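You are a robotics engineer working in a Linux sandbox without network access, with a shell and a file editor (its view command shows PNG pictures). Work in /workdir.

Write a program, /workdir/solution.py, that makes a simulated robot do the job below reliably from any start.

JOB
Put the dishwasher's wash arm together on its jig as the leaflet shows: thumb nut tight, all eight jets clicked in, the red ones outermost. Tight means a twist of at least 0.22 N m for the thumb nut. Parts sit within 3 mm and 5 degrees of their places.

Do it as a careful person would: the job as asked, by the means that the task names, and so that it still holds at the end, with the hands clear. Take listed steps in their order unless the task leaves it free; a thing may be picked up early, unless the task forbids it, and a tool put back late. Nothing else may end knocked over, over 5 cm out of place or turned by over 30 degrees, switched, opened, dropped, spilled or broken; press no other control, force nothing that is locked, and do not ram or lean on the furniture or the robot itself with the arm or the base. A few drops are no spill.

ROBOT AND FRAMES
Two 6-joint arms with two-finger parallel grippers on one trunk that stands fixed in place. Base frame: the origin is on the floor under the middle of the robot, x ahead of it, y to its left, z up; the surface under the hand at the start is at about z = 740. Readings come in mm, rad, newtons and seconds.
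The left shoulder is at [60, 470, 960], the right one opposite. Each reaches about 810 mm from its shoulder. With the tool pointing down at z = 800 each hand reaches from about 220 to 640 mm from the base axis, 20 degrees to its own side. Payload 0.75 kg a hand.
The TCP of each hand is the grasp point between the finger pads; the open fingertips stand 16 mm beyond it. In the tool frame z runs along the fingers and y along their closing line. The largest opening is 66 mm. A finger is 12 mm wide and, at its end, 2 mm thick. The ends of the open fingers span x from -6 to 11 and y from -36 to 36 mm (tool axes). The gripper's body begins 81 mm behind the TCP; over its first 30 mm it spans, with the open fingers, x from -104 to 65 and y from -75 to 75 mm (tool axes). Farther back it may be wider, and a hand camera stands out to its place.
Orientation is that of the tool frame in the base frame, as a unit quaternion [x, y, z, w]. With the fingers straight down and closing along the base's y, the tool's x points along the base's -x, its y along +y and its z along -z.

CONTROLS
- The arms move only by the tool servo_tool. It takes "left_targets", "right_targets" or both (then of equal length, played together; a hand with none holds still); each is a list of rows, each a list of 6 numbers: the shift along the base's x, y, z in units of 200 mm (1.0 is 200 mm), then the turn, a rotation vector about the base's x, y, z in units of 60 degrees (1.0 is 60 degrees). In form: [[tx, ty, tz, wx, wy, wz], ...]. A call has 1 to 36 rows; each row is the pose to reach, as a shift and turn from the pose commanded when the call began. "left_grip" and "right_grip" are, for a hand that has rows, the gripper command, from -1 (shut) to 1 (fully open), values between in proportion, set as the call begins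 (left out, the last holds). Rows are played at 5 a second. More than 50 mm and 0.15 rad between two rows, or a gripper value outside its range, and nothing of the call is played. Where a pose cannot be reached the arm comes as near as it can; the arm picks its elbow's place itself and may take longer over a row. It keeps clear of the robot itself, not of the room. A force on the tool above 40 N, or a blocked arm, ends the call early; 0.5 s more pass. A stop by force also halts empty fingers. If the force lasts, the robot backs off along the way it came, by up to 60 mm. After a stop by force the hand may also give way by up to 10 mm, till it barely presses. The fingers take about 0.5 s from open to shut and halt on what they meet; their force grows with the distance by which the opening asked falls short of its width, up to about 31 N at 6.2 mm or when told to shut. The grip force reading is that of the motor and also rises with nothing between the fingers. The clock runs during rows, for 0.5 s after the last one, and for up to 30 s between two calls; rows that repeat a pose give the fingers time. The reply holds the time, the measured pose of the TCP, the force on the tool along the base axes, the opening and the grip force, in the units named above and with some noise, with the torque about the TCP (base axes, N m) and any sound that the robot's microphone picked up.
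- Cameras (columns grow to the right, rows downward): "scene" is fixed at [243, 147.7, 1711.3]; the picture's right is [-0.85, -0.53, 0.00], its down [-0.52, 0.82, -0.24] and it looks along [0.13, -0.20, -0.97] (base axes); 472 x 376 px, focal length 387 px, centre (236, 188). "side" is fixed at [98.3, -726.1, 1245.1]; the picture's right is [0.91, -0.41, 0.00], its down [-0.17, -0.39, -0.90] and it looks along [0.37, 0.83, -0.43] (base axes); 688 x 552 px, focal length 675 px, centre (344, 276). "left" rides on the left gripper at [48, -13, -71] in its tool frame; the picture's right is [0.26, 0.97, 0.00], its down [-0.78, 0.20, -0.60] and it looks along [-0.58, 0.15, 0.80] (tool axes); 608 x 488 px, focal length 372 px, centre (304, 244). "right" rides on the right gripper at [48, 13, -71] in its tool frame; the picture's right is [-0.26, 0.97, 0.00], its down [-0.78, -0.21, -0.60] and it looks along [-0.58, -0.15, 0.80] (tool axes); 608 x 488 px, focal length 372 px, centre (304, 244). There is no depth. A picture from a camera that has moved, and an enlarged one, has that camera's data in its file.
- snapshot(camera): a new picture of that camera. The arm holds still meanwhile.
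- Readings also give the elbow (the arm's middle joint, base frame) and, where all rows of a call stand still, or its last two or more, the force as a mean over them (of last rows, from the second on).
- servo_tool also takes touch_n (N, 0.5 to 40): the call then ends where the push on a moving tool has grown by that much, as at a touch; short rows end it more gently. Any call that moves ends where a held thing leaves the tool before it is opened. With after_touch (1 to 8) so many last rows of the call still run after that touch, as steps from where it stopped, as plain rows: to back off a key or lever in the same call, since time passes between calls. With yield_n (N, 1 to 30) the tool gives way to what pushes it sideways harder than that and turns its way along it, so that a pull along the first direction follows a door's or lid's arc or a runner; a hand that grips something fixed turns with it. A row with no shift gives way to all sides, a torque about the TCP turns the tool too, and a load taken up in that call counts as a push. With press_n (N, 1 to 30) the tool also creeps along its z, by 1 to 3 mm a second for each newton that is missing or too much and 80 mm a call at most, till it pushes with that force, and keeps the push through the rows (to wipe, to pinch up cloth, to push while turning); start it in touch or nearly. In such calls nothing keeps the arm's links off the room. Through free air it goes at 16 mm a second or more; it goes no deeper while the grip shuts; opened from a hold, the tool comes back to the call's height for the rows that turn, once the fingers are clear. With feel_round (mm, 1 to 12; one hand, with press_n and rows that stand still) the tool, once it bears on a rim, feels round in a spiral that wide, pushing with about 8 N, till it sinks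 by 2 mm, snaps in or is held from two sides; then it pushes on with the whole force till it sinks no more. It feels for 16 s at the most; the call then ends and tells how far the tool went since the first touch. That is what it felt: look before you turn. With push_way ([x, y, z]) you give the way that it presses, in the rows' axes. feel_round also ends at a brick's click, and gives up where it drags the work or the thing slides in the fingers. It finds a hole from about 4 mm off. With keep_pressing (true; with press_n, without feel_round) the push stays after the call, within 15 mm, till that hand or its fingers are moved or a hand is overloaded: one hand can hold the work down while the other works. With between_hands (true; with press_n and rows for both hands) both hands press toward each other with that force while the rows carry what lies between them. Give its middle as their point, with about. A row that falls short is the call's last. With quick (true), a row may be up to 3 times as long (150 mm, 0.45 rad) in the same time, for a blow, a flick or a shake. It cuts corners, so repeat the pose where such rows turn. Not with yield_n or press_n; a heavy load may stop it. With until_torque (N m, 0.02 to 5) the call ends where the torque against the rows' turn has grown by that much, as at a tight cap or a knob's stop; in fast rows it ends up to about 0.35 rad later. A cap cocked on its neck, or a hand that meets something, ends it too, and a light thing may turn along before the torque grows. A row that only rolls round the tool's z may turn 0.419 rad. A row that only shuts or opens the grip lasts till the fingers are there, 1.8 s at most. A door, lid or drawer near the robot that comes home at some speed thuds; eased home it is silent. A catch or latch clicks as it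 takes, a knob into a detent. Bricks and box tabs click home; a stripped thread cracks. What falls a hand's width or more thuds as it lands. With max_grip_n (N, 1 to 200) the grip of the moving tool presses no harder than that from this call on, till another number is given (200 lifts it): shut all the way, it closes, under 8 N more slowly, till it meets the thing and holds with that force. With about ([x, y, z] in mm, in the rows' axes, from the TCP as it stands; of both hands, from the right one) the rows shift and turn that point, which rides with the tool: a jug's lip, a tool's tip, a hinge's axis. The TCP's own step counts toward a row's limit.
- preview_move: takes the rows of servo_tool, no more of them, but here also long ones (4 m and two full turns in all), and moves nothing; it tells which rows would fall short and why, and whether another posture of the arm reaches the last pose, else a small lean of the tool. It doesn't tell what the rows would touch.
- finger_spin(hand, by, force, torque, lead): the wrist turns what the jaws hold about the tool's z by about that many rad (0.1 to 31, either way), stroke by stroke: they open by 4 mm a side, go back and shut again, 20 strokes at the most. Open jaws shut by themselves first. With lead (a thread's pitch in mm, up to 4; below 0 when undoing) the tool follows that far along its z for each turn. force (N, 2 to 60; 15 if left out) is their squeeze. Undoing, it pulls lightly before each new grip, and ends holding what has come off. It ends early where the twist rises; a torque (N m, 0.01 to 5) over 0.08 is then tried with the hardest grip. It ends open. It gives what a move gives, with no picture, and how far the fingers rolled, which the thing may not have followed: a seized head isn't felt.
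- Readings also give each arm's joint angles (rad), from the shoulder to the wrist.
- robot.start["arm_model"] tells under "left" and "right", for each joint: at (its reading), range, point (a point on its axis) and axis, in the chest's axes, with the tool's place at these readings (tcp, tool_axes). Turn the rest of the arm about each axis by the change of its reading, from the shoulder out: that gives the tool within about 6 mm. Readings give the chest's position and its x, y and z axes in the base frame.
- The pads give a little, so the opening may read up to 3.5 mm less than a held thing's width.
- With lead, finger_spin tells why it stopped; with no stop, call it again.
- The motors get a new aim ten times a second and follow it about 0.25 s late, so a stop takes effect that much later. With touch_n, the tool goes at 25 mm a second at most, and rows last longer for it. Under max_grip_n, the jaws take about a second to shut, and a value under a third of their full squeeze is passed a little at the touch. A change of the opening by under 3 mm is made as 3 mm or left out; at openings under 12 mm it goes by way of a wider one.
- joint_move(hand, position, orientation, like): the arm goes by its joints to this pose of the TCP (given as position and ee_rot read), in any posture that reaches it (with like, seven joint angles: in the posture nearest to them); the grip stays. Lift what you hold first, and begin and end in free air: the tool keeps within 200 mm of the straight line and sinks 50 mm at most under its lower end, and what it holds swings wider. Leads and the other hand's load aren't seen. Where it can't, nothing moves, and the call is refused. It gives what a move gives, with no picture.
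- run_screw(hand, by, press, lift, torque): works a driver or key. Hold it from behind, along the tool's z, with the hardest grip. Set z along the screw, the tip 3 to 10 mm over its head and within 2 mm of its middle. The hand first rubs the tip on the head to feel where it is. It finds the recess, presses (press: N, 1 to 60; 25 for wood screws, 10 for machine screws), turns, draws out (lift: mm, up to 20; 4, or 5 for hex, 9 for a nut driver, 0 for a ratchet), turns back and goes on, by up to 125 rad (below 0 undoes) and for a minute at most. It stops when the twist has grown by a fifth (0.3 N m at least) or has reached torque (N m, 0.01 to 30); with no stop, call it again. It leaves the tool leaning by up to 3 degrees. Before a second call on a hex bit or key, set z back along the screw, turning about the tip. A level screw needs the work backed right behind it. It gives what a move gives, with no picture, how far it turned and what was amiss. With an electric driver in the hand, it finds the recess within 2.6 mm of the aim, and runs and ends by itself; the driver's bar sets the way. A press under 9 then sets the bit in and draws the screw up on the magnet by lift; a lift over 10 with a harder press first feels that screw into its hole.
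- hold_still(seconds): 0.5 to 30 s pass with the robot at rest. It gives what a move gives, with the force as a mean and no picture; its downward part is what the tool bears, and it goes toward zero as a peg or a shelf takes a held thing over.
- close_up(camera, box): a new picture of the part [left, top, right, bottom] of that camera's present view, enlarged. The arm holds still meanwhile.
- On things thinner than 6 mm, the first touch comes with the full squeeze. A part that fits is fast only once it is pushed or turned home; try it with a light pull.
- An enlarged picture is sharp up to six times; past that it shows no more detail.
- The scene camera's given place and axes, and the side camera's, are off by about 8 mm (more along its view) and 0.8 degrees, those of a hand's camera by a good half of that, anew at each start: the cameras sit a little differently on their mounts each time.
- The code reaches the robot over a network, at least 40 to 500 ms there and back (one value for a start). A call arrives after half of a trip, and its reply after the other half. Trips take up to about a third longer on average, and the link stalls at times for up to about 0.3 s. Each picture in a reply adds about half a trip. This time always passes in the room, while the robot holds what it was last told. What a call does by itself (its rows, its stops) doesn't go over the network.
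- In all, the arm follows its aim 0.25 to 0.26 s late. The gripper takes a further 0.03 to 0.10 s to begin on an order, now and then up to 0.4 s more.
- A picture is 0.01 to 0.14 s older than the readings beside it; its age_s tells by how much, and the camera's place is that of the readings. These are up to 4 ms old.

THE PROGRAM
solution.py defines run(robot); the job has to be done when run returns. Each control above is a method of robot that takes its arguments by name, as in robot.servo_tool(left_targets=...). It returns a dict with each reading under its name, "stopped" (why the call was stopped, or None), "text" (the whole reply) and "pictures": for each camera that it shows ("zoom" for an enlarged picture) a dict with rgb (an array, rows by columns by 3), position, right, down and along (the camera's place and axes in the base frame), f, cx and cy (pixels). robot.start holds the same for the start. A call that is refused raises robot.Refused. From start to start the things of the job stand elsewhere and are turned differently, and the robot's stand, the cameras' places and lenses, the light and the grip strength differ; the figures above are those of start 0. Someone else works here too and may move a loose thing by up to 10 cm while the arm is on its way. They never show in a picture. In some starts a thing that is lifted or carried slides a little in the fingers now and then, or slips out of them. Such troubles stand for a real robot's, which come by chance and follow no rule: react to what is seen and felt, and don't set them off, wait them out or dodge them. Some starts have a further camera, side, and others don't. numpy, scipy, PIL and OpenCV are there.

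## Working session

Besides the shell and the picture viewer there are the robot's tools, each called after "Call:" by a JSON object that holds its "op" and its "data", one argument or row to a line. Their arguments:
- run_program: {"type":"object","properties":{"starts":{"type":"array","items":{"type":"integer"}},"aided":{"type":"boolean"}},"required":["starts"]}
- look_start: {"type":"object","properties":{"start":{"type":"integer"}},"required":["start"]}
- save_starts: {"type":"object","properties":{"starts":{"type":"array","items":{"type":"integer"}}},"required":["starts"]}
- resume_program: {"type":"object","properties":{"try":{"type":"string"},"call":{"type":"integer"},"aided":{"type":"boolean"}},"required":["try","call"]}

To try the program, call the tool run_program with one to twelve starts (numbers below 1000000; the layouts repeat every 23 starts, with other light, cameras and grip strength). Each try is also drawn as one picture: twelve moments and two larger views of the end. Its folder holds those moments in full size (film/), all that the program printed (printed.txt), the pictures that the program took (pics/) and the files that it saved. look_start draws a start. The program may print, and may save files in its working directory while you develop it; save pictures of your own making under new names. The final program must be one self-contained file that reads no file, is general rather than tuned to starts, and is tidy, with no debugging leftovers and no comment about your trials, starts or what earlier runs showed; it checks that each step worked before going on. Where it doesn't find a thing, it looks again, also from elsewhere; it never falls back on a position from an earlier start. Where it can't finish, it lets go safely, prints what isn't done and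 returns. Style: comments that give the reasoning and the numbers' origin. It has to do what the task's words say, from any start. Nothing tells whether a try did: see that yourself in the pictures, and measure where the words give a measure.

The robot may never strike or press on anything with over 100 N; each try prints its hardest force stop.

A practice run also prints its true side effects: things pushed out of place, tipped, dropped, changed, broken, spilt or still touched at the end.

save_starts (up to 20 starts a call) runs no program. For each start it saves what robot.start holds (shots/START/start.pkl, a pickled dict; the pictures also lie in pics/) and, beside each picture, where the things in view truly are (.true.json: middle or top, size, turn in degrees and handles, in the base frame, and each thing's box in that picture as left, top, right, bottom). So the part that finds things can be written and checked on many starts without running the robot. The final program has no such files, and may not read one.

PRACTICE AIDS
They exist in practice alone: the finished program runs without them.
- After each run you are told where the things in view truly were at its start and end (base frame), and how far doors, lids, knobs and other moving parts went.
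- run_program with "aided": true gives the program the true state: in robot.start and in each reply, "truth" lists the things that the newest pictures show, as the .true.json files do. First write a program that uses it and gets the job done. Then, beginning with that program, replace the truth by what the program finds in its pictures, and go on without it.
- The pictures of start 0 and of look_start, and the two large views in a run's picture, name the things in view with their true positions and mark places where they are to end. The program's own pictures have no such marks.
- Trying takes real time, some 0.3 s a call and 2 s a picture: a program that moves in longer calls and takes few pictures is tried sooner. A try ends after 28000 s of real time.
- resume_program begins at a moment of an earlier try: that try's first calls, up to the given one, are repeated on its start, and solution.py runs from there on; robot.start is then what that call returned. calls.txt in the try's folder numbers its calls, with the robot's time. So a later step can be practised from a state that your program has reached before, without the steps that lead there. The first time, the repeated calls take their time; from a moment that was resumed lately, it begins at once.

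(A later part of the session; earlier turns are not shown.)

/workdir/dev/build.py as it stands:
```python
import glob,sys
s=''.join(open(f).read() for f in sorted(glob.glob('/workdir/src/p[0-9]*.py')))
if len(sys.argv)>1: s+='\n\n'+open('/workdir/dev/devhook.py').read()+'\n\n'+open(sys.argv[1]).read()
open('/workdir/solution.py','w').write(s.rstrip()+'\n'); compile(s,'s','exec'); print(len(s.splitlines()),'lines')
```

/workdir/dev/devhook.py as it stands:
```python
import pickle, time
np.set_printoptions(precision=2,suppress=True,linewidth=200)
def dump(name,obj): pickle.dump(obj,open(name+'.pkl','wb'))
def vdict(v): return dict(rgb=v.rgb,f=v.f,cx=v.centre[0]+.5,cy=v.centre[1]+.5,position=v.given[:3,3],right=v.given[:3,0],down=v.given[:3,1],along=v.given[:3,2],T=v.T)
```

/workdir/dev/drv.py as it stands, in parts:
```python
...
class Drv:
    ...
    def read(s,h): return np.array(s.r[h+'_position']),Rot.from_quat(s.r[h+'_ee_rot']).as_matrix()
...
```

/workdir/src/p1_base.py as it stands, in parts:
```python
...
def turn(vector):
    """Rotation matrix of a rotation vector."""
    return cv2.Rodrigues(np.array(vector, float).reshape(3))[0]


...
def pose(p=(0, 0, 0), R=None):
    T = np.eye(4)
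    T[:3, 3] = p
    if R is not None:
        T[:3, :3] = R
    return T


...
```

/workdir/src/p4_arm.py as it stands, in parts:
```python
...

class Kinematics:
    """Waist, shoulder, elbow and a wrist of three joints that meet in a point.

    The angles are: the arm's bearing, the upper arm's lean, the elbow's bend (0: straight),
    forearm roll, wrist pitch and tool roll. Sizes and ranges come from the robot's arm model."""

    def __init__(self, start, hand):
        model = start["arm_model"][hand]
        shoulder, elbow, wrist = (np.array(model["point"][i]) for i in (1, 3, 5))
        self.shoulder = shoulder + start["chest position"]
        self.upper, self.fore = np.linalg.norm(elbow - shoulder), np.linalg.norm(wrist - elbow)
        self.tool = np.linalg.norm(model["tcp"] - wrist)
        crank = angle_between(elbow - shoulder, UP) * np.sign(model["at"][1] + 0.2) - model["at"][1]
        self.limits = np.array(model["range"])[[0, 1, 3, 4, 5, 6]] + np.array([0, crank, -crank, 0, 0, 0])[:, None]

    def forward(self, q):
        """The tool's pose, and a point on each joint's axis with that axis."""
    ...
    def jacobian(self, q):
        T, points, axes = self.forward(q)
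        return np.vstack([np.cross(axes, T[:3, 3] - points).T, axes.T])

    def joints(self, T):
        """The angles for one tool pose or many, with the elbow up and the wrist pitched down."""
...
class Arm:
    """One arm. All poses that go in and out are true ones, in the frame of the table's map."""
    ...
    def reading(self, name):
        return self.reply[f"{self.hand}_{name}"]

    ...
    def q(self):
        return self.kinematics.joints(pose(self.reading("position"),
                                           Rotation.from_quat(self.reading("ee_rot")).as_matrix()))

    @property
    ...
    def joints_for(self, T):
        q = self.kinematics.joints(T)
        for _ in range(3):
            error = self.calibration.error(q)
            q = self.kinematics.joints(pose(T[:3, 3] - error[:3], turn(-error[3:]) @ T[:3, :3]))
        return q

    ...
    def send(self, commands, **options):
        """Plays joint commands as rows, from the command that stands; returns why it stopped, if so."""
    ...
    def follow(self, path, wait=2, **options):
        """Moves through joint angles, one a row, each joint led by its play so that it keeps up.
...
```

```bash
cd /workdir; python3 - <<'E'
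import re
s=open('src/p4_arm.py').read()
s=s.replace('''        self.limits = np.array(model["range"])[[0, 1, 3, 4, 5, 6]] + np.array([0, crank, -crank, 0, 0, 0])[:, None]
''','''        self.zero = np.array([0, crank, -crank, 0, 0, 0])
        mirror = np.sign(model["axis"][0][2])
        self.signs = np.array([mirror, 1, 1, mirror, 1, mirror])
        self.limits = np.array(model["range"])[JOINTS] + self.zero[:, None]

    def from_readings(self, angles, position):
        """The angles as read (to 0.5 mrad), made finer by the position, which is read to 0.1 mm."""
        q = np.array(angles)[JOINTS] * self.signs + self.zero
        J = self.jacobian(q)[:3]
        return q + J.T @ np.linalg.solve(J @ J.T + 100 ** 2 * np.eye(3), position - self.forward(q)[0][:3, 3])
''')
s=s.replace('''class Kinematics:''','''JOINTS = [0, 1, 3, 4, 5, 6]            # of the seven readings; the third joint doesn't move


class Kinematics:''')
s=s.replace('''        return self.kinematics.joints(pose(self.reading("position"),
                                           Rotation.from_quat(self.reading("ee_rot")).as_matrix()))
''','''        return self.kinematics.from_readings(self.reading("joint angles"), self.reading("position"))
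''')
open('src/p4_arm.py','w').write(s)
E
cat > dev/e2.py <<'E'
def run(robot):
    A={h:Arm(robot,h) for h in('left','right')}
    a=A['left']; g=np.array([-1.5,-.1,1.6,0,1.64,0]); q0=a.q; a.follow([q0+(g-q0)*k/10 for k in range(1,11)])
    a=A['right']; s=-1
    T=pose([430,s*130,900],turn([-s*.2,-.3,0])@np.diag([-1.,1,-1])); q0=a.q; q1=a.joints_for(T)
    a.follow([q0+(q1-q0)*k/10 for k in range(1,11)]); a.lead=np.zeros(6)
    c0=a.q.copy(); c=c0.copy(); log=[]
    b=np.array([4,20,10,6,5,9])/1000
    def step(cn,n=2):
        nonlocal c
        a.lead=c-a.q; a.send([cn]*n); c=cn.copy(); log.append((c-c0,a.q-c0,a.reply['clock'],a.reading('wrist_force'),a.reading('moment'),np.array(a.reading('joint angles'))[JOINTS]+a.kinematics.zero-a.q))
    for k in list(np.arange(0,2.1,.25))+[2,2,2]+list(np.arange(1.75,-2.1,-.25))+[-2,-1,0,0,1.5,.5,1.7,.7,1.9,.9,-.5,.5,-.7,.3]:
        step(c0+k*b)
    for l in log: print(l[0]*1000,l[1]*1000,np.round(l[5]*1000,1))
    dump('log',log)
E
python3 dev/build.py dev/e2.py
```

```text
748 lines
```

Call:
{"op": "run_program", "data": {
  "starts": [0]
}}

```text
start 0: the program ran to its end; ended at 57 s after 44 calls; force stops 0; side effects: none; picture: runs/006_start0/film.png
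truly, at the start (base frame, mm): bearing bush middle [457.0, -252.0, 758.0], turned -45.0 degrees; wash arm middle [554.0, -67.0, 755.0], turned -92.0 degrees; thrust ring middle [356.0, -177.0, 747.0], turned 94.0 degrees; thumb nut middle [362.0, -240.0, 750.0], turned -140.0 degrees; blue jet middle [426.0, 111.0, 750.0], turned 167.0 degrees; blue jet middle [387.0, -91.0, 750.0], turned 94.0 degrees; blue jet middle [460.0, -135.0, 756.0], turned -19.0 degrees; red jet middle [467.0, 152.0, 750.0], turned 12.0 degrees; blue jet middle [251.0, 144.0, 748.0], turned -174.0 degrees; blue jet middle [360.0, 181.0, 750.0], turned 163.0 degrees; blue jet middle [328.0, -112.0, 750.0], turned -147.0 degrees; red jet middle [335.0, -64.0, 750.0], turned 75.0 degrees; jet drainer middle [345.0, 60.0, 749.0], turned -90.0 degrees; scrap tray middle [385.0, 300.0, 756.0], turned -90.0 degrees; knurled nut middle [475.0, 445.0, 890.0], turned -90.0 degrees; spray guard middle [475.0, 445.0, 872.0], turned -90.0 degrees
truly, at the end (base frame, mm): bearing bush middle [457.0, -252.0, 758.0], turned -45.0 degrees; wash arm middle [554.0, -67.0, 755.0], turned -92.0 degrees; thrust ring middle [356.0, -177.0, 747.0], turned 94.0 degrees; thumb nut middle [362.0, -240.0, 750.0], turned -140.0 degrees; blue jet middle [426.0, 111.0, 750.0], turned 167.0 degrees; blue jet middle [387.0, -91.0, 750.0], turned 94.0 degrees; blue jet middle [460.0, -135.0, 756.0], turned -19.0 degrees; red jet middle [467.0, 152.0, 750.0], turned 12.0 degrees; blue jet middle [251.0, 144.0, 748.0], turned -174.0 degrees; blue jet middle [360.0, 181.0, 750.0], turned 163.0 degrees; blue jet middle [328.0, -112.0, 750.0], turned -147.0 degrees; red jet middle [335.0, -64.0, 750.0], turned 75.0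 degrees; jet drainer middle [345.0, 60.0, 749.0], turned -90.0 degrees; wash arm leaflet middle [787.0, -47.0, 873.0], turned -90.0 degrees
[ 4.59 19.2   4.37  3.89  8.78 -2.  ] [ 0.3  0.5  0.1  0.1 -0.1  0. ]
[0. 0. 0. 0. 0. 0.] [ 4.14 19.43  0.33  4.04  8.67 -2.  ] [-0.3  0.3  0.1 -0.1 -0.   0. ]
[-1.   -5.   -2.5  -1.5  -1.25 -2.25] [ 4.02 18.48 -2.76  2.01  8.3  -2.  ] [-0.2 -0.8  0.2 -0.   0.3  0. ]
[ -2.  -10.   -5.   -3.   -2.5  -4.5] [ 2.53 14.59 -7.48 -0.4   8.78 -3.  ] [ 1.3  0.1 -0.1  0.4 -0.1  0. ]
[ -3.   -15.    -7.5   -4.5   -3.75  -6.75] [ -0.3   11.01  -8.24   1.91   7.14 -10.  ] [ 0.2 -0.3  0.7  0.1  0.5  0. ]
[ -4. -20. -10.  -6.  -5.  -9.] [ -0.28   6.2   -9.95  -5.08   3.28 -10.  ] [ 0.1 -0.5  0.4  0.   0.4  0. ]
[ -5.   -25.   -12.5   -7.5   -6.25 -11.25] [ -2.54  -1.99 -11.37  -1.87  -3.03 -16.  ] [-0.6  0.7 -0.2 -0.2 -0.3  0. ]
[ -6.  -30.  -15.   -9.   -7.5 -13.5] [ -3.24  -2.85 -16.03  -2.04  -3.12 -17.  ] [ 0.1 -0.4 -0.6  0.  -0.2  0. ]
[ -7.   -35.   -17.5  -10.5   -8.75 -15.75] [ -3.96  -6.04 -24.24  -3.27   0.18 -17.  ] [ 0.8 -0.2  0.7  0.2  0.5  0. ]
[ -8. -40. -20. -12. -10. -18.] [ -5.46  -8.85 -24.53  -5.15  -1.78 -17.  ] [0.3 0.6 1.  0.1 0.4 0. ]
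[ -8. -40. -20. -12. -10. -18.] [ -5.7  -10.02 -25.54  -5.18  -1.39 -17.  ] [ 0.6 -0.2 -0.   0.1  0.   0. ]
[ -4. -20. -10.  -6.  -5.  -9.] [ -5.9  -10.62 -20.28  -3.23  -3.04 -17.  ] [ 0.8  0.4 -0.3  0.2 -0.3  0. ]
[0. 0. 0. 0. 0. 0.] [ -3.75 -10.9  -14.64   1.8    1.8   -9.  ] [ 0.6  0.6  0.1  0.2 -0.2  0. ]
[0. 0. 0. 0. 0. 0.] [ -3.46 -10.28 -14.79   1.88   3.52  -9.  ] [0.3 0.  0.2 0.1 0.1 0. ]
[ 6.  30.  15.   9.   7.5 13.5] [ 6.16 12.97  4.89 11.79  8.89 16.  ] [ 0.7 -0.2 -0.5  0.2 -0.2  0. ]
[ 2.  10.   5.   3.   2.5  4.5] [ 6.32 14.85  3.67 10.8  10.14  7.  ] [ 0.5 -0.1  0.8  0.2  0.5  0. ]
[ 6.8 34.  17.  10.2  8.5 15.3] [ 7.93 15.52  7.32  7.26 10.61 19.  ] [-1.1  0.2  0.1 -0.3  0.   0. ]
[ 2.8 14.   7.   4.2  3.5  6.3] [ 7.25 16.52  6.3   9.05 13.68  7.  ] [-0.4 -0.8  1.1 -0.1  1.   0. ]
[ 7.6 38.  19.  11.4  9.5 17.1] [ 6.9  16.44 14.35 13.98 10.38 11.  ] [-0.  -0.7  0.1 -0.   0.3  0. ]
[ 3.6 18.   9.   5.4  4.5  8.1] [ 6.5  16.13 11.83  8.88 10.8  12.  ] [ 0.4 -0.4 -0.4  0.1 -0.2  0. ]
[ -2.  -10.   -5.   -3.   -2.5  -4.5] [ -0.31  16.25  -3.32   8.91   7.02 -12.  ] [ 0.2 -0.5  0.7  0.1  0.6  0. ]
[ 2.  10.   5.   3.   2.5  4.5] [-0.18 15.92 -4.38  6.96  7.71 -2.  ] [ 0.  -0.2 -0.2  0.  -0.1  0. ]
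[ -2.8 -14.   -7.   -4.2  -3.5  -6.3] [ -3.13  11.01  -3.77   6.99   2.08 -14.  ] [-0.  -0.3 -0.8 -0.  -0.4  0. ]
[1.2 6.  3.  1.8 1.5 2.7] [-2.64 10.53 -4.2   6.84  1.96 -2.  ] [ 0.5  0.2 -0.4  0.1 -0.3  0. ]
```

```bash
cd /workdir; ls; ls src dev runs; wc -l src/*
```

```text
dev
pics
runs
shots
solution.py
src
start0
dev:
__pycache__
an1.py
build.py
cal1.pkl
cal1.py
cal2.py
devhook.py
drv.py
e1.py
e2.py
fing.pkl
fing1.py
fing2.py
geo.pkl
geo1.py
geo2.py
geo3.py
kin.py
lib.py
m.png
m2.png
m_right.png
m_scene.png
m_side.png
mm.py
mont.py
truth.py
vis0.py

runs:
002_start0
003_start4
004_start4
005_start0
005_start1
006_start0

src:
p1_base.py
p2_shapes.py
p3_vision.py
p4_arm.py
p5_survey.py
   77 src/p1_base.py
  172 src/p2_shapes.py
  186 src/p3_vision.py
  254 src/p4_arm.py
   36 src/p5_survey.py
  725 total
```

```bash
cd /workdir; cat src/p1_base.py src/p2_shapes.py
```

```text
import cv2
import numpy as np
from scipy.spatial import ConvexHull
from scipy.spatial.transform import Rotation

X_AXIS, Y_AXIS, UP = np.eye(3)
DEG = np.pi / 180


# ---------------------------------------------------------------- poses (4 x 4 matrices, mm)

def unit(v):
    return np.asarray(v, float) / (np.linalg.norm(v) + 1e-12)


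def turn(vector):
    """Rotation matrix of a rotation vector."""
    return cv2.Rodrigues(np.array(vector, float).reshape(3))[0]


def turn_of(R):
    """Rotation vector of a rotation matrix."""
    return Rotation.from_matrix(R).as_rotvec()


def angle_between(a, b):
    return float(np.arccos(np.clip(unit(a) @ unit(b), -1, 1)))


def heading(angle):
    return np.array([np.cos(angle), np.sin(angle), 0.0])


def pose(p=(0, 0, 0), R=None):
    T = np.eye(4)
    T[:3, 3] = p
    if R is not None:
        T[:3, :3] = R
    return T


def inverse(T):
    return pose(-T[:3, :3].T @ T[:3, 3], T[:3, :3].T)


def apply(T, points):
    return np.asarray(points, float) @ T[:3, :3].T + T[:3, 3]


def nudged(T, step):
    """T shifted by step[:3] and turned about its own origin by step[3:] (outer axes)."""
    return pose(T[:3, 3] + step[:3], turn(step[3:]) @ T[:3, :3])


def shifted(T, shift):
    return pose(T[:3, 3] + shift, T[:3, :3])


def step_between(A, B):
    """The step for which nudged(A, step) is B."""
    return np.r_[B[:3, 3] - A[:3, 3], turn_of(B[:3, :3] @ A[:3, :3].T)]


def turned_about(T, point, vector):
    R = turn(vector)
    return pose(point + R @ (T[:3, 3] - point), R @ T[:3, :3])


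def axes_along(z, y=None):
    """Right-handed axes with this z, and a y as near to the given one as can be."""
    z = unit(z)
    if y is None:
        y = np.cross(UP, z) if abs(z[2]) < 0.9 else Y_AXIS
    x = unit(np.cross(y, z))
    return np.column_stack([x, np.cross(z, x), z])


# ---------------------------------------------------------------- shapes of the things

class Shape:
    """What a thing shows (edges, sampled each mm) and what it fills (convex solids)."""

    def __init__(self):
        self.edges = np.zeros((0, 7))      # point, tangent, count along the edge
        self.cones = []                    # (z0, r0, z1, r1): their outline depends on the eye
        self.solids = []                   # planes (n, d), inside where n.x + d < 0
        self.corners = np.zeros((0, 3))

    def line(self, a, b):
        self.edges = np.vstack([self.edges, line_samples(a, b)])
        return self

    def circle(self, z, r, x=0.0, y=0.0):
        n = max(12, int(2 * np.pi * r))
        a = np.arange(n) * 2 * np.pi / n
        self.edges = np.vstack([self.edges, np.column_stack(
            [x + r * np.cos(a), y + r * np.sin(a), np.full(n, z), -np.sin(a), np.cos(a), 0 * a, np.arange(n)])])
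        return self

    def rectangle(self, z, hx, hy, x=0.0, rounding=0.0):
        for s in (-1, 1):
            self.line([x - hx + rounding, s * hy, z], [x + hx - rounding, s * hy, z])
            self.line([x + s * hx, rounding - hy, z], [x + s * hx, hy - rounding, z])
        return self

    def hull(self, points):
        planes = ConvexHull(points).equations
        self.solids.append(planes[np.unique(np.round(planes, 4), axis=0, return_index=True)[1]])
        self.corners = np.vstack([self.corners, points])
        return self

    def box(self, xs, ys, zs):
        return self.hull(np.array([[x, y, z] for x in xs for y in ys for z in zs], float))

    def lathe(self, profile, rims):
        """A round, convex piece about z from (z, radius) pairs; rims lists those that show as a circle."""
        a = np.arange(16) * np.pi / 8
        self.hull(np.array([[r * np.cos(t), r * np.sin(t), z] for z, r in profile for t in a]))
        self.cones += [(*low, *high) for low, high in zip(profile, profile[1:])]
        for i in rims:
            self.circle(*profile[i])
        return self

    def samples(self, eye):
        """All edge samples as seen from eye (own frame): the fixed ones and the round outlines."""
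        out = [self.edges]
        for z0, r0, z1, r1 in self.cones:
            cosine = (r0 + (r1 - r0) / (z1 - z0) * (eye[2] - z0)) / (np.hypot(*eye[:2]) + 1e-9)
            if abs(cosine) < 1:
                for s in (-1, 1):
                    u = heading(np.arctan2(eye[1], eye[0]) + s * np.arccos(cosine))
                    out.append(line_samples(r0 * u + z0 * UP, r1 * u + z1 * UP))
        return np.vstack(out)


def line_samples(a, b):
    a, b = np.array(a, float), np.array(b, float)
    n = max(1, int(np.linalg.norm(b - a)))
    k = np.arange(n)
    return np.column_stack([a + np.outer((k + 0.5) / n, b - a), np.tile(unit(b - a), (n, 1)), k])


# The dimensions (mm) were measured on enlarged pictures of the parts. Each thing has its origin
# in the middle of its underside, a jet in the middle of its head's cylinder, z from stem to tip.
HUB_TOP, FLANGE, BAR, ARM_HEIGHT, RING_HEIGHT, SPINDLE_TOP = 30.0, 8.0, 18.0, 28.0, 12.0, 91.3
BLUE_HOLES, RED_HOLES = (-118, -82, -46, 46, 82, 118), (-154, 154)
JET_RADIUS, JET_END, JET_SHOULDER, JET_TIP = 8.5, -16.5, -6.5, 11.5


def jig_shape():
    s = Shape().box((-114.2, 114.2), (-34.4, 34.4), (0, 6)).rectangle(6, 114.2, 34.4)
    s.lathe([(6, 20), (HUB_TOP, 20)], [1]).lathe([(HUB_TOP, 4.9), (90, 4.9), (SPINDLE_TOP, 4)], [0, 2])
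    for x in (-98, 98):
        s.box((x - 4.3, x + 4.3), (-23, 23), (6, 37.5)).rectangle(6, 4.3, 23, x)
        for side in (-1, 1):
            s.circle(8, 3.9, np.sign(x) * 60, side * 25)
            s.hull(np.array([[x + dx, side * y, z] for dx in (-4.3, 4.3) for y in (16.6, 23) for z in (37.5, 45)]
                            + [[x + dx, side * y, 51.4] for dx in (-2.5, 2.5) for y in (20.5, 23)]))
            for dx in (-4.3, 4.3):
                s.line([x + dx, side * 23, 6], [x + dx, side * 23, 45])
                s.line([x + dx, side * 16.6, 37.5], [x + dx, side * 16.6, 45])
            s.line([x + side * 4.3, -16.6, 37.5], [x + side * 4.3, 16.6, 37.5])
    return s


def arm_shape():
    s = Shape().box((-172, 172), (-16, 16), (0, BAR)).rectangle(BAR, 172, 15.8, rounding=8)
    s.lathe([(BAR, 15.8), (ARM_HEIGHT, 15.8)], [1]).circle(ARM_HEIGHT - 1, 9.5)
    for x in BLUE_HOLES + RED_HOLES:
        s.circle(BAR, 6.05 if x in RED_HOLES else 4.63, x)
    return s


def drainer_shape():
    s = Shape().box((-90, 90), (-42, 42), (0, 16)).rectangle(16, 90, 42).rectangle(0, 90, 42)
    for x in (-70.5, -23.5, 23.5, 70.5):
        for y in (-23.5, 23.5):
            s.circle(16, 6.6 if x < 0 < y else 5.03, x, y)
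    return s


def jet_shape(stem):
    return (Shape().lathe([(JET_END, stem - 1.38), (JET_END + 2.5, stem), (JET_SHOULDER, stem)], [0])
            .lathe([(JET_SHOULDER, JET_RADIUS), (6.5, JET_RADIUS), (JET_TIP, 5.0)], [0, 1, 2]))


SHAPES = {
    "jig": jig_shape(),
    "wash arm": arm_shape(),
    "drainer": drainer_shape(),
    "bush": Shape().lathe([(0, 17), (FLANGE, 17)], [0, 1]).lathe([(FLANGE, 9), (32.6, 9), (34, 7.8)], [1])
    .circle(34, 5.3),
    "thrust ring": Shape().lathe([(0, 16), (RING_HEIGHT, 16)], [0, 1]).circle(RING_HEIGHT, 6.1),
    "thumb nut": Shape().lathe([(0, 11), (6, 11)], [0]).lathe([(6, 17), (18, 16.8)], [0, 1]).circle(17.3, 5.6),
    "blue jet": jet_shape(4.5),
    "red jet": jet_shape(6.05),
}


def finger_corners(gap, side, back):
    """Corners of a finger's section, back mm behind its end, in the tool frame.

    The finger is a wedge; the slopes were fitted to its outline in the hand camera."""
    return np.array([[x, side * (gap / 2 + y), 16 - back]
                     for x in (FINGER_X - 5 - 0.384 * back, FINGER_X + 5 + 0.192 * back)
                     for y in (0.108 * back - 0.07, 1.4 + 0.445 * back)])


FINGER_X = 4.2


def finger_shape(gap):
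    s = Shape()
    for side in (-1, 1):
        end, middle, root = (finger_corners(gap, side, back) for back in (0, 42, 58))
        s.hull(np.vstack([end, middle]))
        # The rounded root bulges toward the camera; it only hides, its outline isn't used.
        s.hull(np.vstack([middle] + [root + [dx, 0, dz] for dx in (0, 9) for dz in (4, -14)]))
        s.line(end[0], middle[0]).line(end[3], middle[3]).line(end[0], end[2]).line(end[1], end[3])
    return s


class Thing:
    def __init__(self, kind, T, shape=None):
        self.kind, self.T, self.shape = kind, T, shape or SHAPES[kind]
        self.fitted = False                # sits in its place of the assembly

    @property
    def p(self):
        return self.T[:3, 3]

    @property
    def axis(self):
        return self.T[:3, 2]

    def moved(self, T):
        """A stand-in of this thing at another pose."""
        return Thing(self.kind, T, self.shape)

    def ball(self):
        low, high = self.shape.corners.min(0), self.shape.corners.max(0)
        return apply(self.T, (low + high) / 2), np.linalg.norm(high - low) / 2

    def distance(self, points):
        """About how far the points are outside it (below 0: inside)."""
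        local = apply(inverse(self.T), points)
        return np.min([(local @ P[:, :3].T + P[:, 3]).max(-1) for P in self.shape.solids], axis=0)
```

```bash
cd /workdir; cat src/p3_vision.py
```

```text
# ---------------------------------------------------------------- seeing: fitting shapes to edges

class View:
    """A picture with its camera, whose pose T has the columns right, down, along."""

    def __init__(self, picture, T=None):
        self.rgb, self.f = picture["rgb"], picture["f"]
        self.centre = np.array([picture["cx"], picture["cy"]]) - 0.5
        self.size = np.array(self.rgb.shape[1::-1])
        axes = np.column_stack([picture[k] for k in ("right", "down", "along")])
        self.given = pose(picture["position"], Rotation.from_matrix(axes).as_matrix())
        self.T = self.given if T is None else T
        # The root of the brightness makes edges in shade count about as much as those in glare.
        self.image = cv2.GaussianBlur(16 * np.sqrt(self.rgb.astype(np.float32) + 8), (0, 0), 0.8)

    def project(self, points):
        v = apply(inverse(self.T), points)
        return v[..., :2] / np.maximum(v[..., 2:], 1.0) * self.f + self.centre

    def shows(self, points, border=4):
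        uv = self.project(points)
        return ((uv > border) & (uv < self.size - 1 - border)).all(-1)

    def ray(self, uv):
        return unit(self.T[:3, :3] @ np.r_[(np.asarray(uv) - self.centre) / self.f, 1])

    def on_level(self, uv, z):
        ray = self.ray(uv)
        return self.T[:3, 3] + ray * (z - self.T[2, 3]) / ray[2]

    def pixels(self, image, uv):
        uv = uv.astype(np.float32)
        return cv2.remap(image, uv[..., 0], uv[..., 1], cv2.INTER_LINEAR, borderMode=cv2.BORDER_REPLICATE)


def hidden(eye, points, things, grow=-0.3):
    """Which points lie behind one of the things, these taken as grow mm larger."""
    out = np.zeros(len(points), bool)
    rays = points - eye
    for thing in things:
        centre, radius = thing.ball()
        along = np.clip(rays @ (centre - eye) / (rays * rays).sum(1), 0, 1)
        near = np.flatnonzero(~out & (np.linalg.norm(eye + along[:, None] * rays - centre, axis=1) < radius + 2))
        if not len(near):
            continue
        start, way = apply(inverse(thing.T), eye), rays[near] @ thing.T[:3, :3]
        for P in thing.shape.solids:
            rate = way @ P[:, :3].T + 1e-12
            t = -(P[:, :3] @ start + P[:, 3] - grow) / rate
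            out[near] |= np.where(rate < 0, t, 0).max(1).clip(0) < np.where(rate > 0, t, 1).min(1).clip(None, 1)
    return out


def visible_edges(view, thing, others, masks=(), spacing=4.0):
    """The thing's edge samples (own frame) that the view shows, about spacing px apart.

    masks are things of less sure outline (the own hand); they hide a little more."""
    eye = view.T[:3, 3]
    E = thing.shape.samples(apply(inverse(thing.T), eye))
    E = E[view.shows(apply(thing.T, E[:, :3]))]
    points = apply(thing.T, E[:, :3])
    per_mm = np.linalg.norm(view.project(points + E[:, 3:6] @ thing.T[:3, :3].T) - view.project(points), axis=1)
    keep = E[:, 6] % np.maximum(1, np.round(spacing / (per_mm + 1e-6))) == 0
    E, points = E[keep], points[keep]
    return E[~(hidden(eye, points, [thing] + [t for t in others if t is not thing]) | hidden(eye, points, masks, 0.8))]


def edge_geometry(view, thing, E):
    """Pixels and picture normals of edge samples, their points, and px along the normal per mm."""
    points = apply(thing.T, E[:, :3])
    uv = view.project(points)
    tangent = view.project(points + 0.05 * E[:, 3:6] @ thing.T[:3, :3].T) - uv
    normal = tangent[:, ::-1] * [-1, 1] / (np.linalg.norm(tangent, axis=1)[:, None] + 1e-12)
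    depth = (points - view.T[:3, 3]) @ view.T[:3, 2]
    slope = np.column_stack([normal * view.f, -((uv - view.centre) * normal).sum(1)]) / depth[:, None]
    return uv, normal, points, slope @ view.T[:3, :3].T


def nearest_edge(view, uv, normal, spread):
    """Offset (px) along each normal to the likeliest edge of the picture, and trust in it (0 to 1)."""
    d = np.arange(-2.5 * spread - 1.5, 2.5 * spread + 1.6, 0.5)
    line = uv[:, None] + d[:, None] * normal[:, None]
    sideways = 1.5 * normal[:, None, ::-1] * [-1, 1]
    left, middle, right = (view.pixels(view.image, line + k * sideways) for k in (-1, 0, 1))
    profile = (left + middle + right) / 3
    across = np.linalg.norm(profile[:, 2:] - profile[:, :-2], axis=2)
    # An edge that runs another way than the model's changes sideways, too, and counts less.
    strength = (across - 0.5 * np.linalg.norm(right - left, axis=2)[:, 1:-1] / 3)[:, 1:-1]
    d = d[2:-2]
    peak = (across[:, 1:-1] >= across[:, 2:]) & (across[:, 1:-1] > across[:, :-2])
    score = peak * np.clip(strength - 2, 0, 30) * np.exp(-0.5 * (d / spread) ** 2)
    row, best = np.arange(len(uv)), score.argmax(1)
    a, b, c = (across[row, best + k] for k in range(3))
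    offset = d[best] + np.clip(0.25 * (a - c) / np.minimum(a - 2 * b + c, -1e-6), -0.5, 0.5)
    return offset, np.clip((strength[row, best] - 2.5) / 8, 0, 1) * (score.max(1) > 0)


EDGE_NOISE = 0.8       # px; twice the scatter, since neighbouring samples share their errors
FINE = (3, 2, 1.4, 1.2)
WIDE = (8, 7, 6, 5, 4) + FINE


def fit(views, things, free, spreads=FINE, others=(), masks=()):
    """Moves cameras and things till the things' edges lie on the pictures' edges.

    free maps a thing, or a tuple of views from one camera, to its 6 x k matrix of likely errors:
    the columns are steps (see nudged) of one standard deviation. Returns each thing's support,
    the share of its visible samples that lie on an edge, with their number, and the covariances."""
    slots, size = {}, 0
    for key, basis in free.items():
        slots[key], size = slice(size, size + basis.shape[1]), size + basis.shape[1]
    movers = {key: key if isinstance(key, tuple) else (key,) for key in free}
    first = {key: movers[key][0].T for key in free}
    x, scene, H = np.zeros(size), list(things) + list(others), np.eye(size)
    for count, spread in enumerate(spreads):
        if count == 0 or spread == FINE[1]:
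            pairs = [(v, t, visible_edges(v, t, scene, masks)) for v in views for t in things]
            pairs = [pair for pair in pairs if len(pair[2])]
        H, g, tally = np.eye(size), -x, {t: np.zeros(2) for t in things}
        for view, thing, E in pairs:
            uv, normal, points, slope = edge_geometry(view, thing, E)
            offset, trust = nearest_edge(view, uv, normal, spread)
            tally[thing] += [((np.abs(offset) < 1.3) * np.minimum(1, 3 * trust)).sum(), len(E)]
            weight = trust / (1 + (offset / (0.8 * spread)) ** 2) ** 2 / max(EDGE_NOISE, 0.5 * spread) ** 2
            J = np.zeros((len(E), size))
            for key, basis in free.items():
                sign = 1 if key is thing else -1 if view in movers[key] else 0
                if sign:
                    lever = points - movers[key][0].T[:3, 3]
                    J[:, slots[key]] = sign * np.hstack([slope, np.cross(lever, slope)]) @ basis
            H += J.T @ (J * weight[:, None])
            g = g + J.T @ (weight * offset)
        if size:
            x = x + np.linalg.solve(H, g)
        for key, basis in free.items():
            for mover in movers[key]:
                mover.T = nudged(first[key], basis @ x[slots[key]])
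    covariance = np.linalg.inv(H)
    return ({t: (n[0] / max(n[1], 1), int(n[1])) for t, n in tally.items()},
            {key: basis @ covariance[slots[key], slots[key]] @ basis.T for key, basis in free.items()})


def loose(shift, spin=0.0, tilt=0.0, rise=0.0):
    """Likely errors of a thing on a level surface (mm and rad), for fit."""
    return np.diag([shift, shift, rise, tilt, tilt, spin])


def direction_field(image, shrink, blur):
    """Edge directions as (cos 2a, sin 2a), near 1 long on any clear edge, shrunk and blurred."""
    gx, gy = (cv2.Sobel(image, cv2.CV_32F, *k, scale=0.125) for k in ((1, 0), (0, 1)))
    xx, yy, xy = (gx * gx).sum(2), (gy * gy).sum(2), (gx * gy).sum(2)
    field = np.dstack([xx - yy, 2 * xy]) / (xx + yy + 40)[..., None]
    return cv2.GaussianBlur(cv2.resize(field, None, fx=1 / shrink, fy=1 / shrink, interpolation=cv2.INTER_AREA),
                            (0, 0), blur)


def direction_template(uv, normal, shape, weight=1.0):
    template = np.zeros((*shape, 2), np.float32)
    at = np.round(uv).astype(int)
    ok = ((at >= 0) & (at < shape[::-1])).all(1)
    value = np.column_stack([normal[:, 0] ** 2 - normal[:, 1] ** 2, 2 * normal[:, 0] * normal[:, 1]]) * weight
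    np.add.at(template, (at[ok, 1], at[ok, 0]), value[ok])
    return template


def rough_camera_poses(view, things, masks, reach, count=3):
    """Camera poses, turned by up to reach (rad) and moved along the view, under which the edges agree best."""
    parts = [edge_geometry(view, t, E) for t in things for E in [visible_edges(view, t, things, masks)] if len(E)]
    if not parts:
        return []
    uv, normal, points = (np.vstack([part[k] for part in parts]) for k in range(3))
    depth = np.median((points - view.T[:3, 3]) @ view.T[:3, 2])
    field, pad = direction_field(view.image, 4, 0.8), int(reach * view.f / 4) + 2
    padded = cv2.copyMakeBorder(field, pad, pad, pad, pad, cv2.BORDER_CONSTANT)
    found = []
    for spin in np.arange(-int(reach / 0.025), int(reach / 0.025) + 1) * 0.025:
        Q = turn(spin * UP)[:2, :2]
        for scale in (0.94, 0.97, 1, 1.03, 1.06):
            at = (scale * (uv - view.centre) @ Q.T + view.centre + 0.5) / 4 - 0.5
            score = cv2.matchTemplate(padded, direction_template(at, normal @ Q.T, field.shape[:2]), cv2.TM_CCORR)
            _, best, _, place = cv2.minMaxLoc(score)
            found.append((best, spin, scale, (np.array(place) - pad) * 4 / view.f))
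    return [view.T @ pose([0, 0, depth * (1 - 1 / scale)], turn([0, 0, -spin]) @ turn([dv, -du, 0]))
            for _, spin, scale, (du, dv) in sorted(found, key=lambda f: -f[0])[:count]]
```

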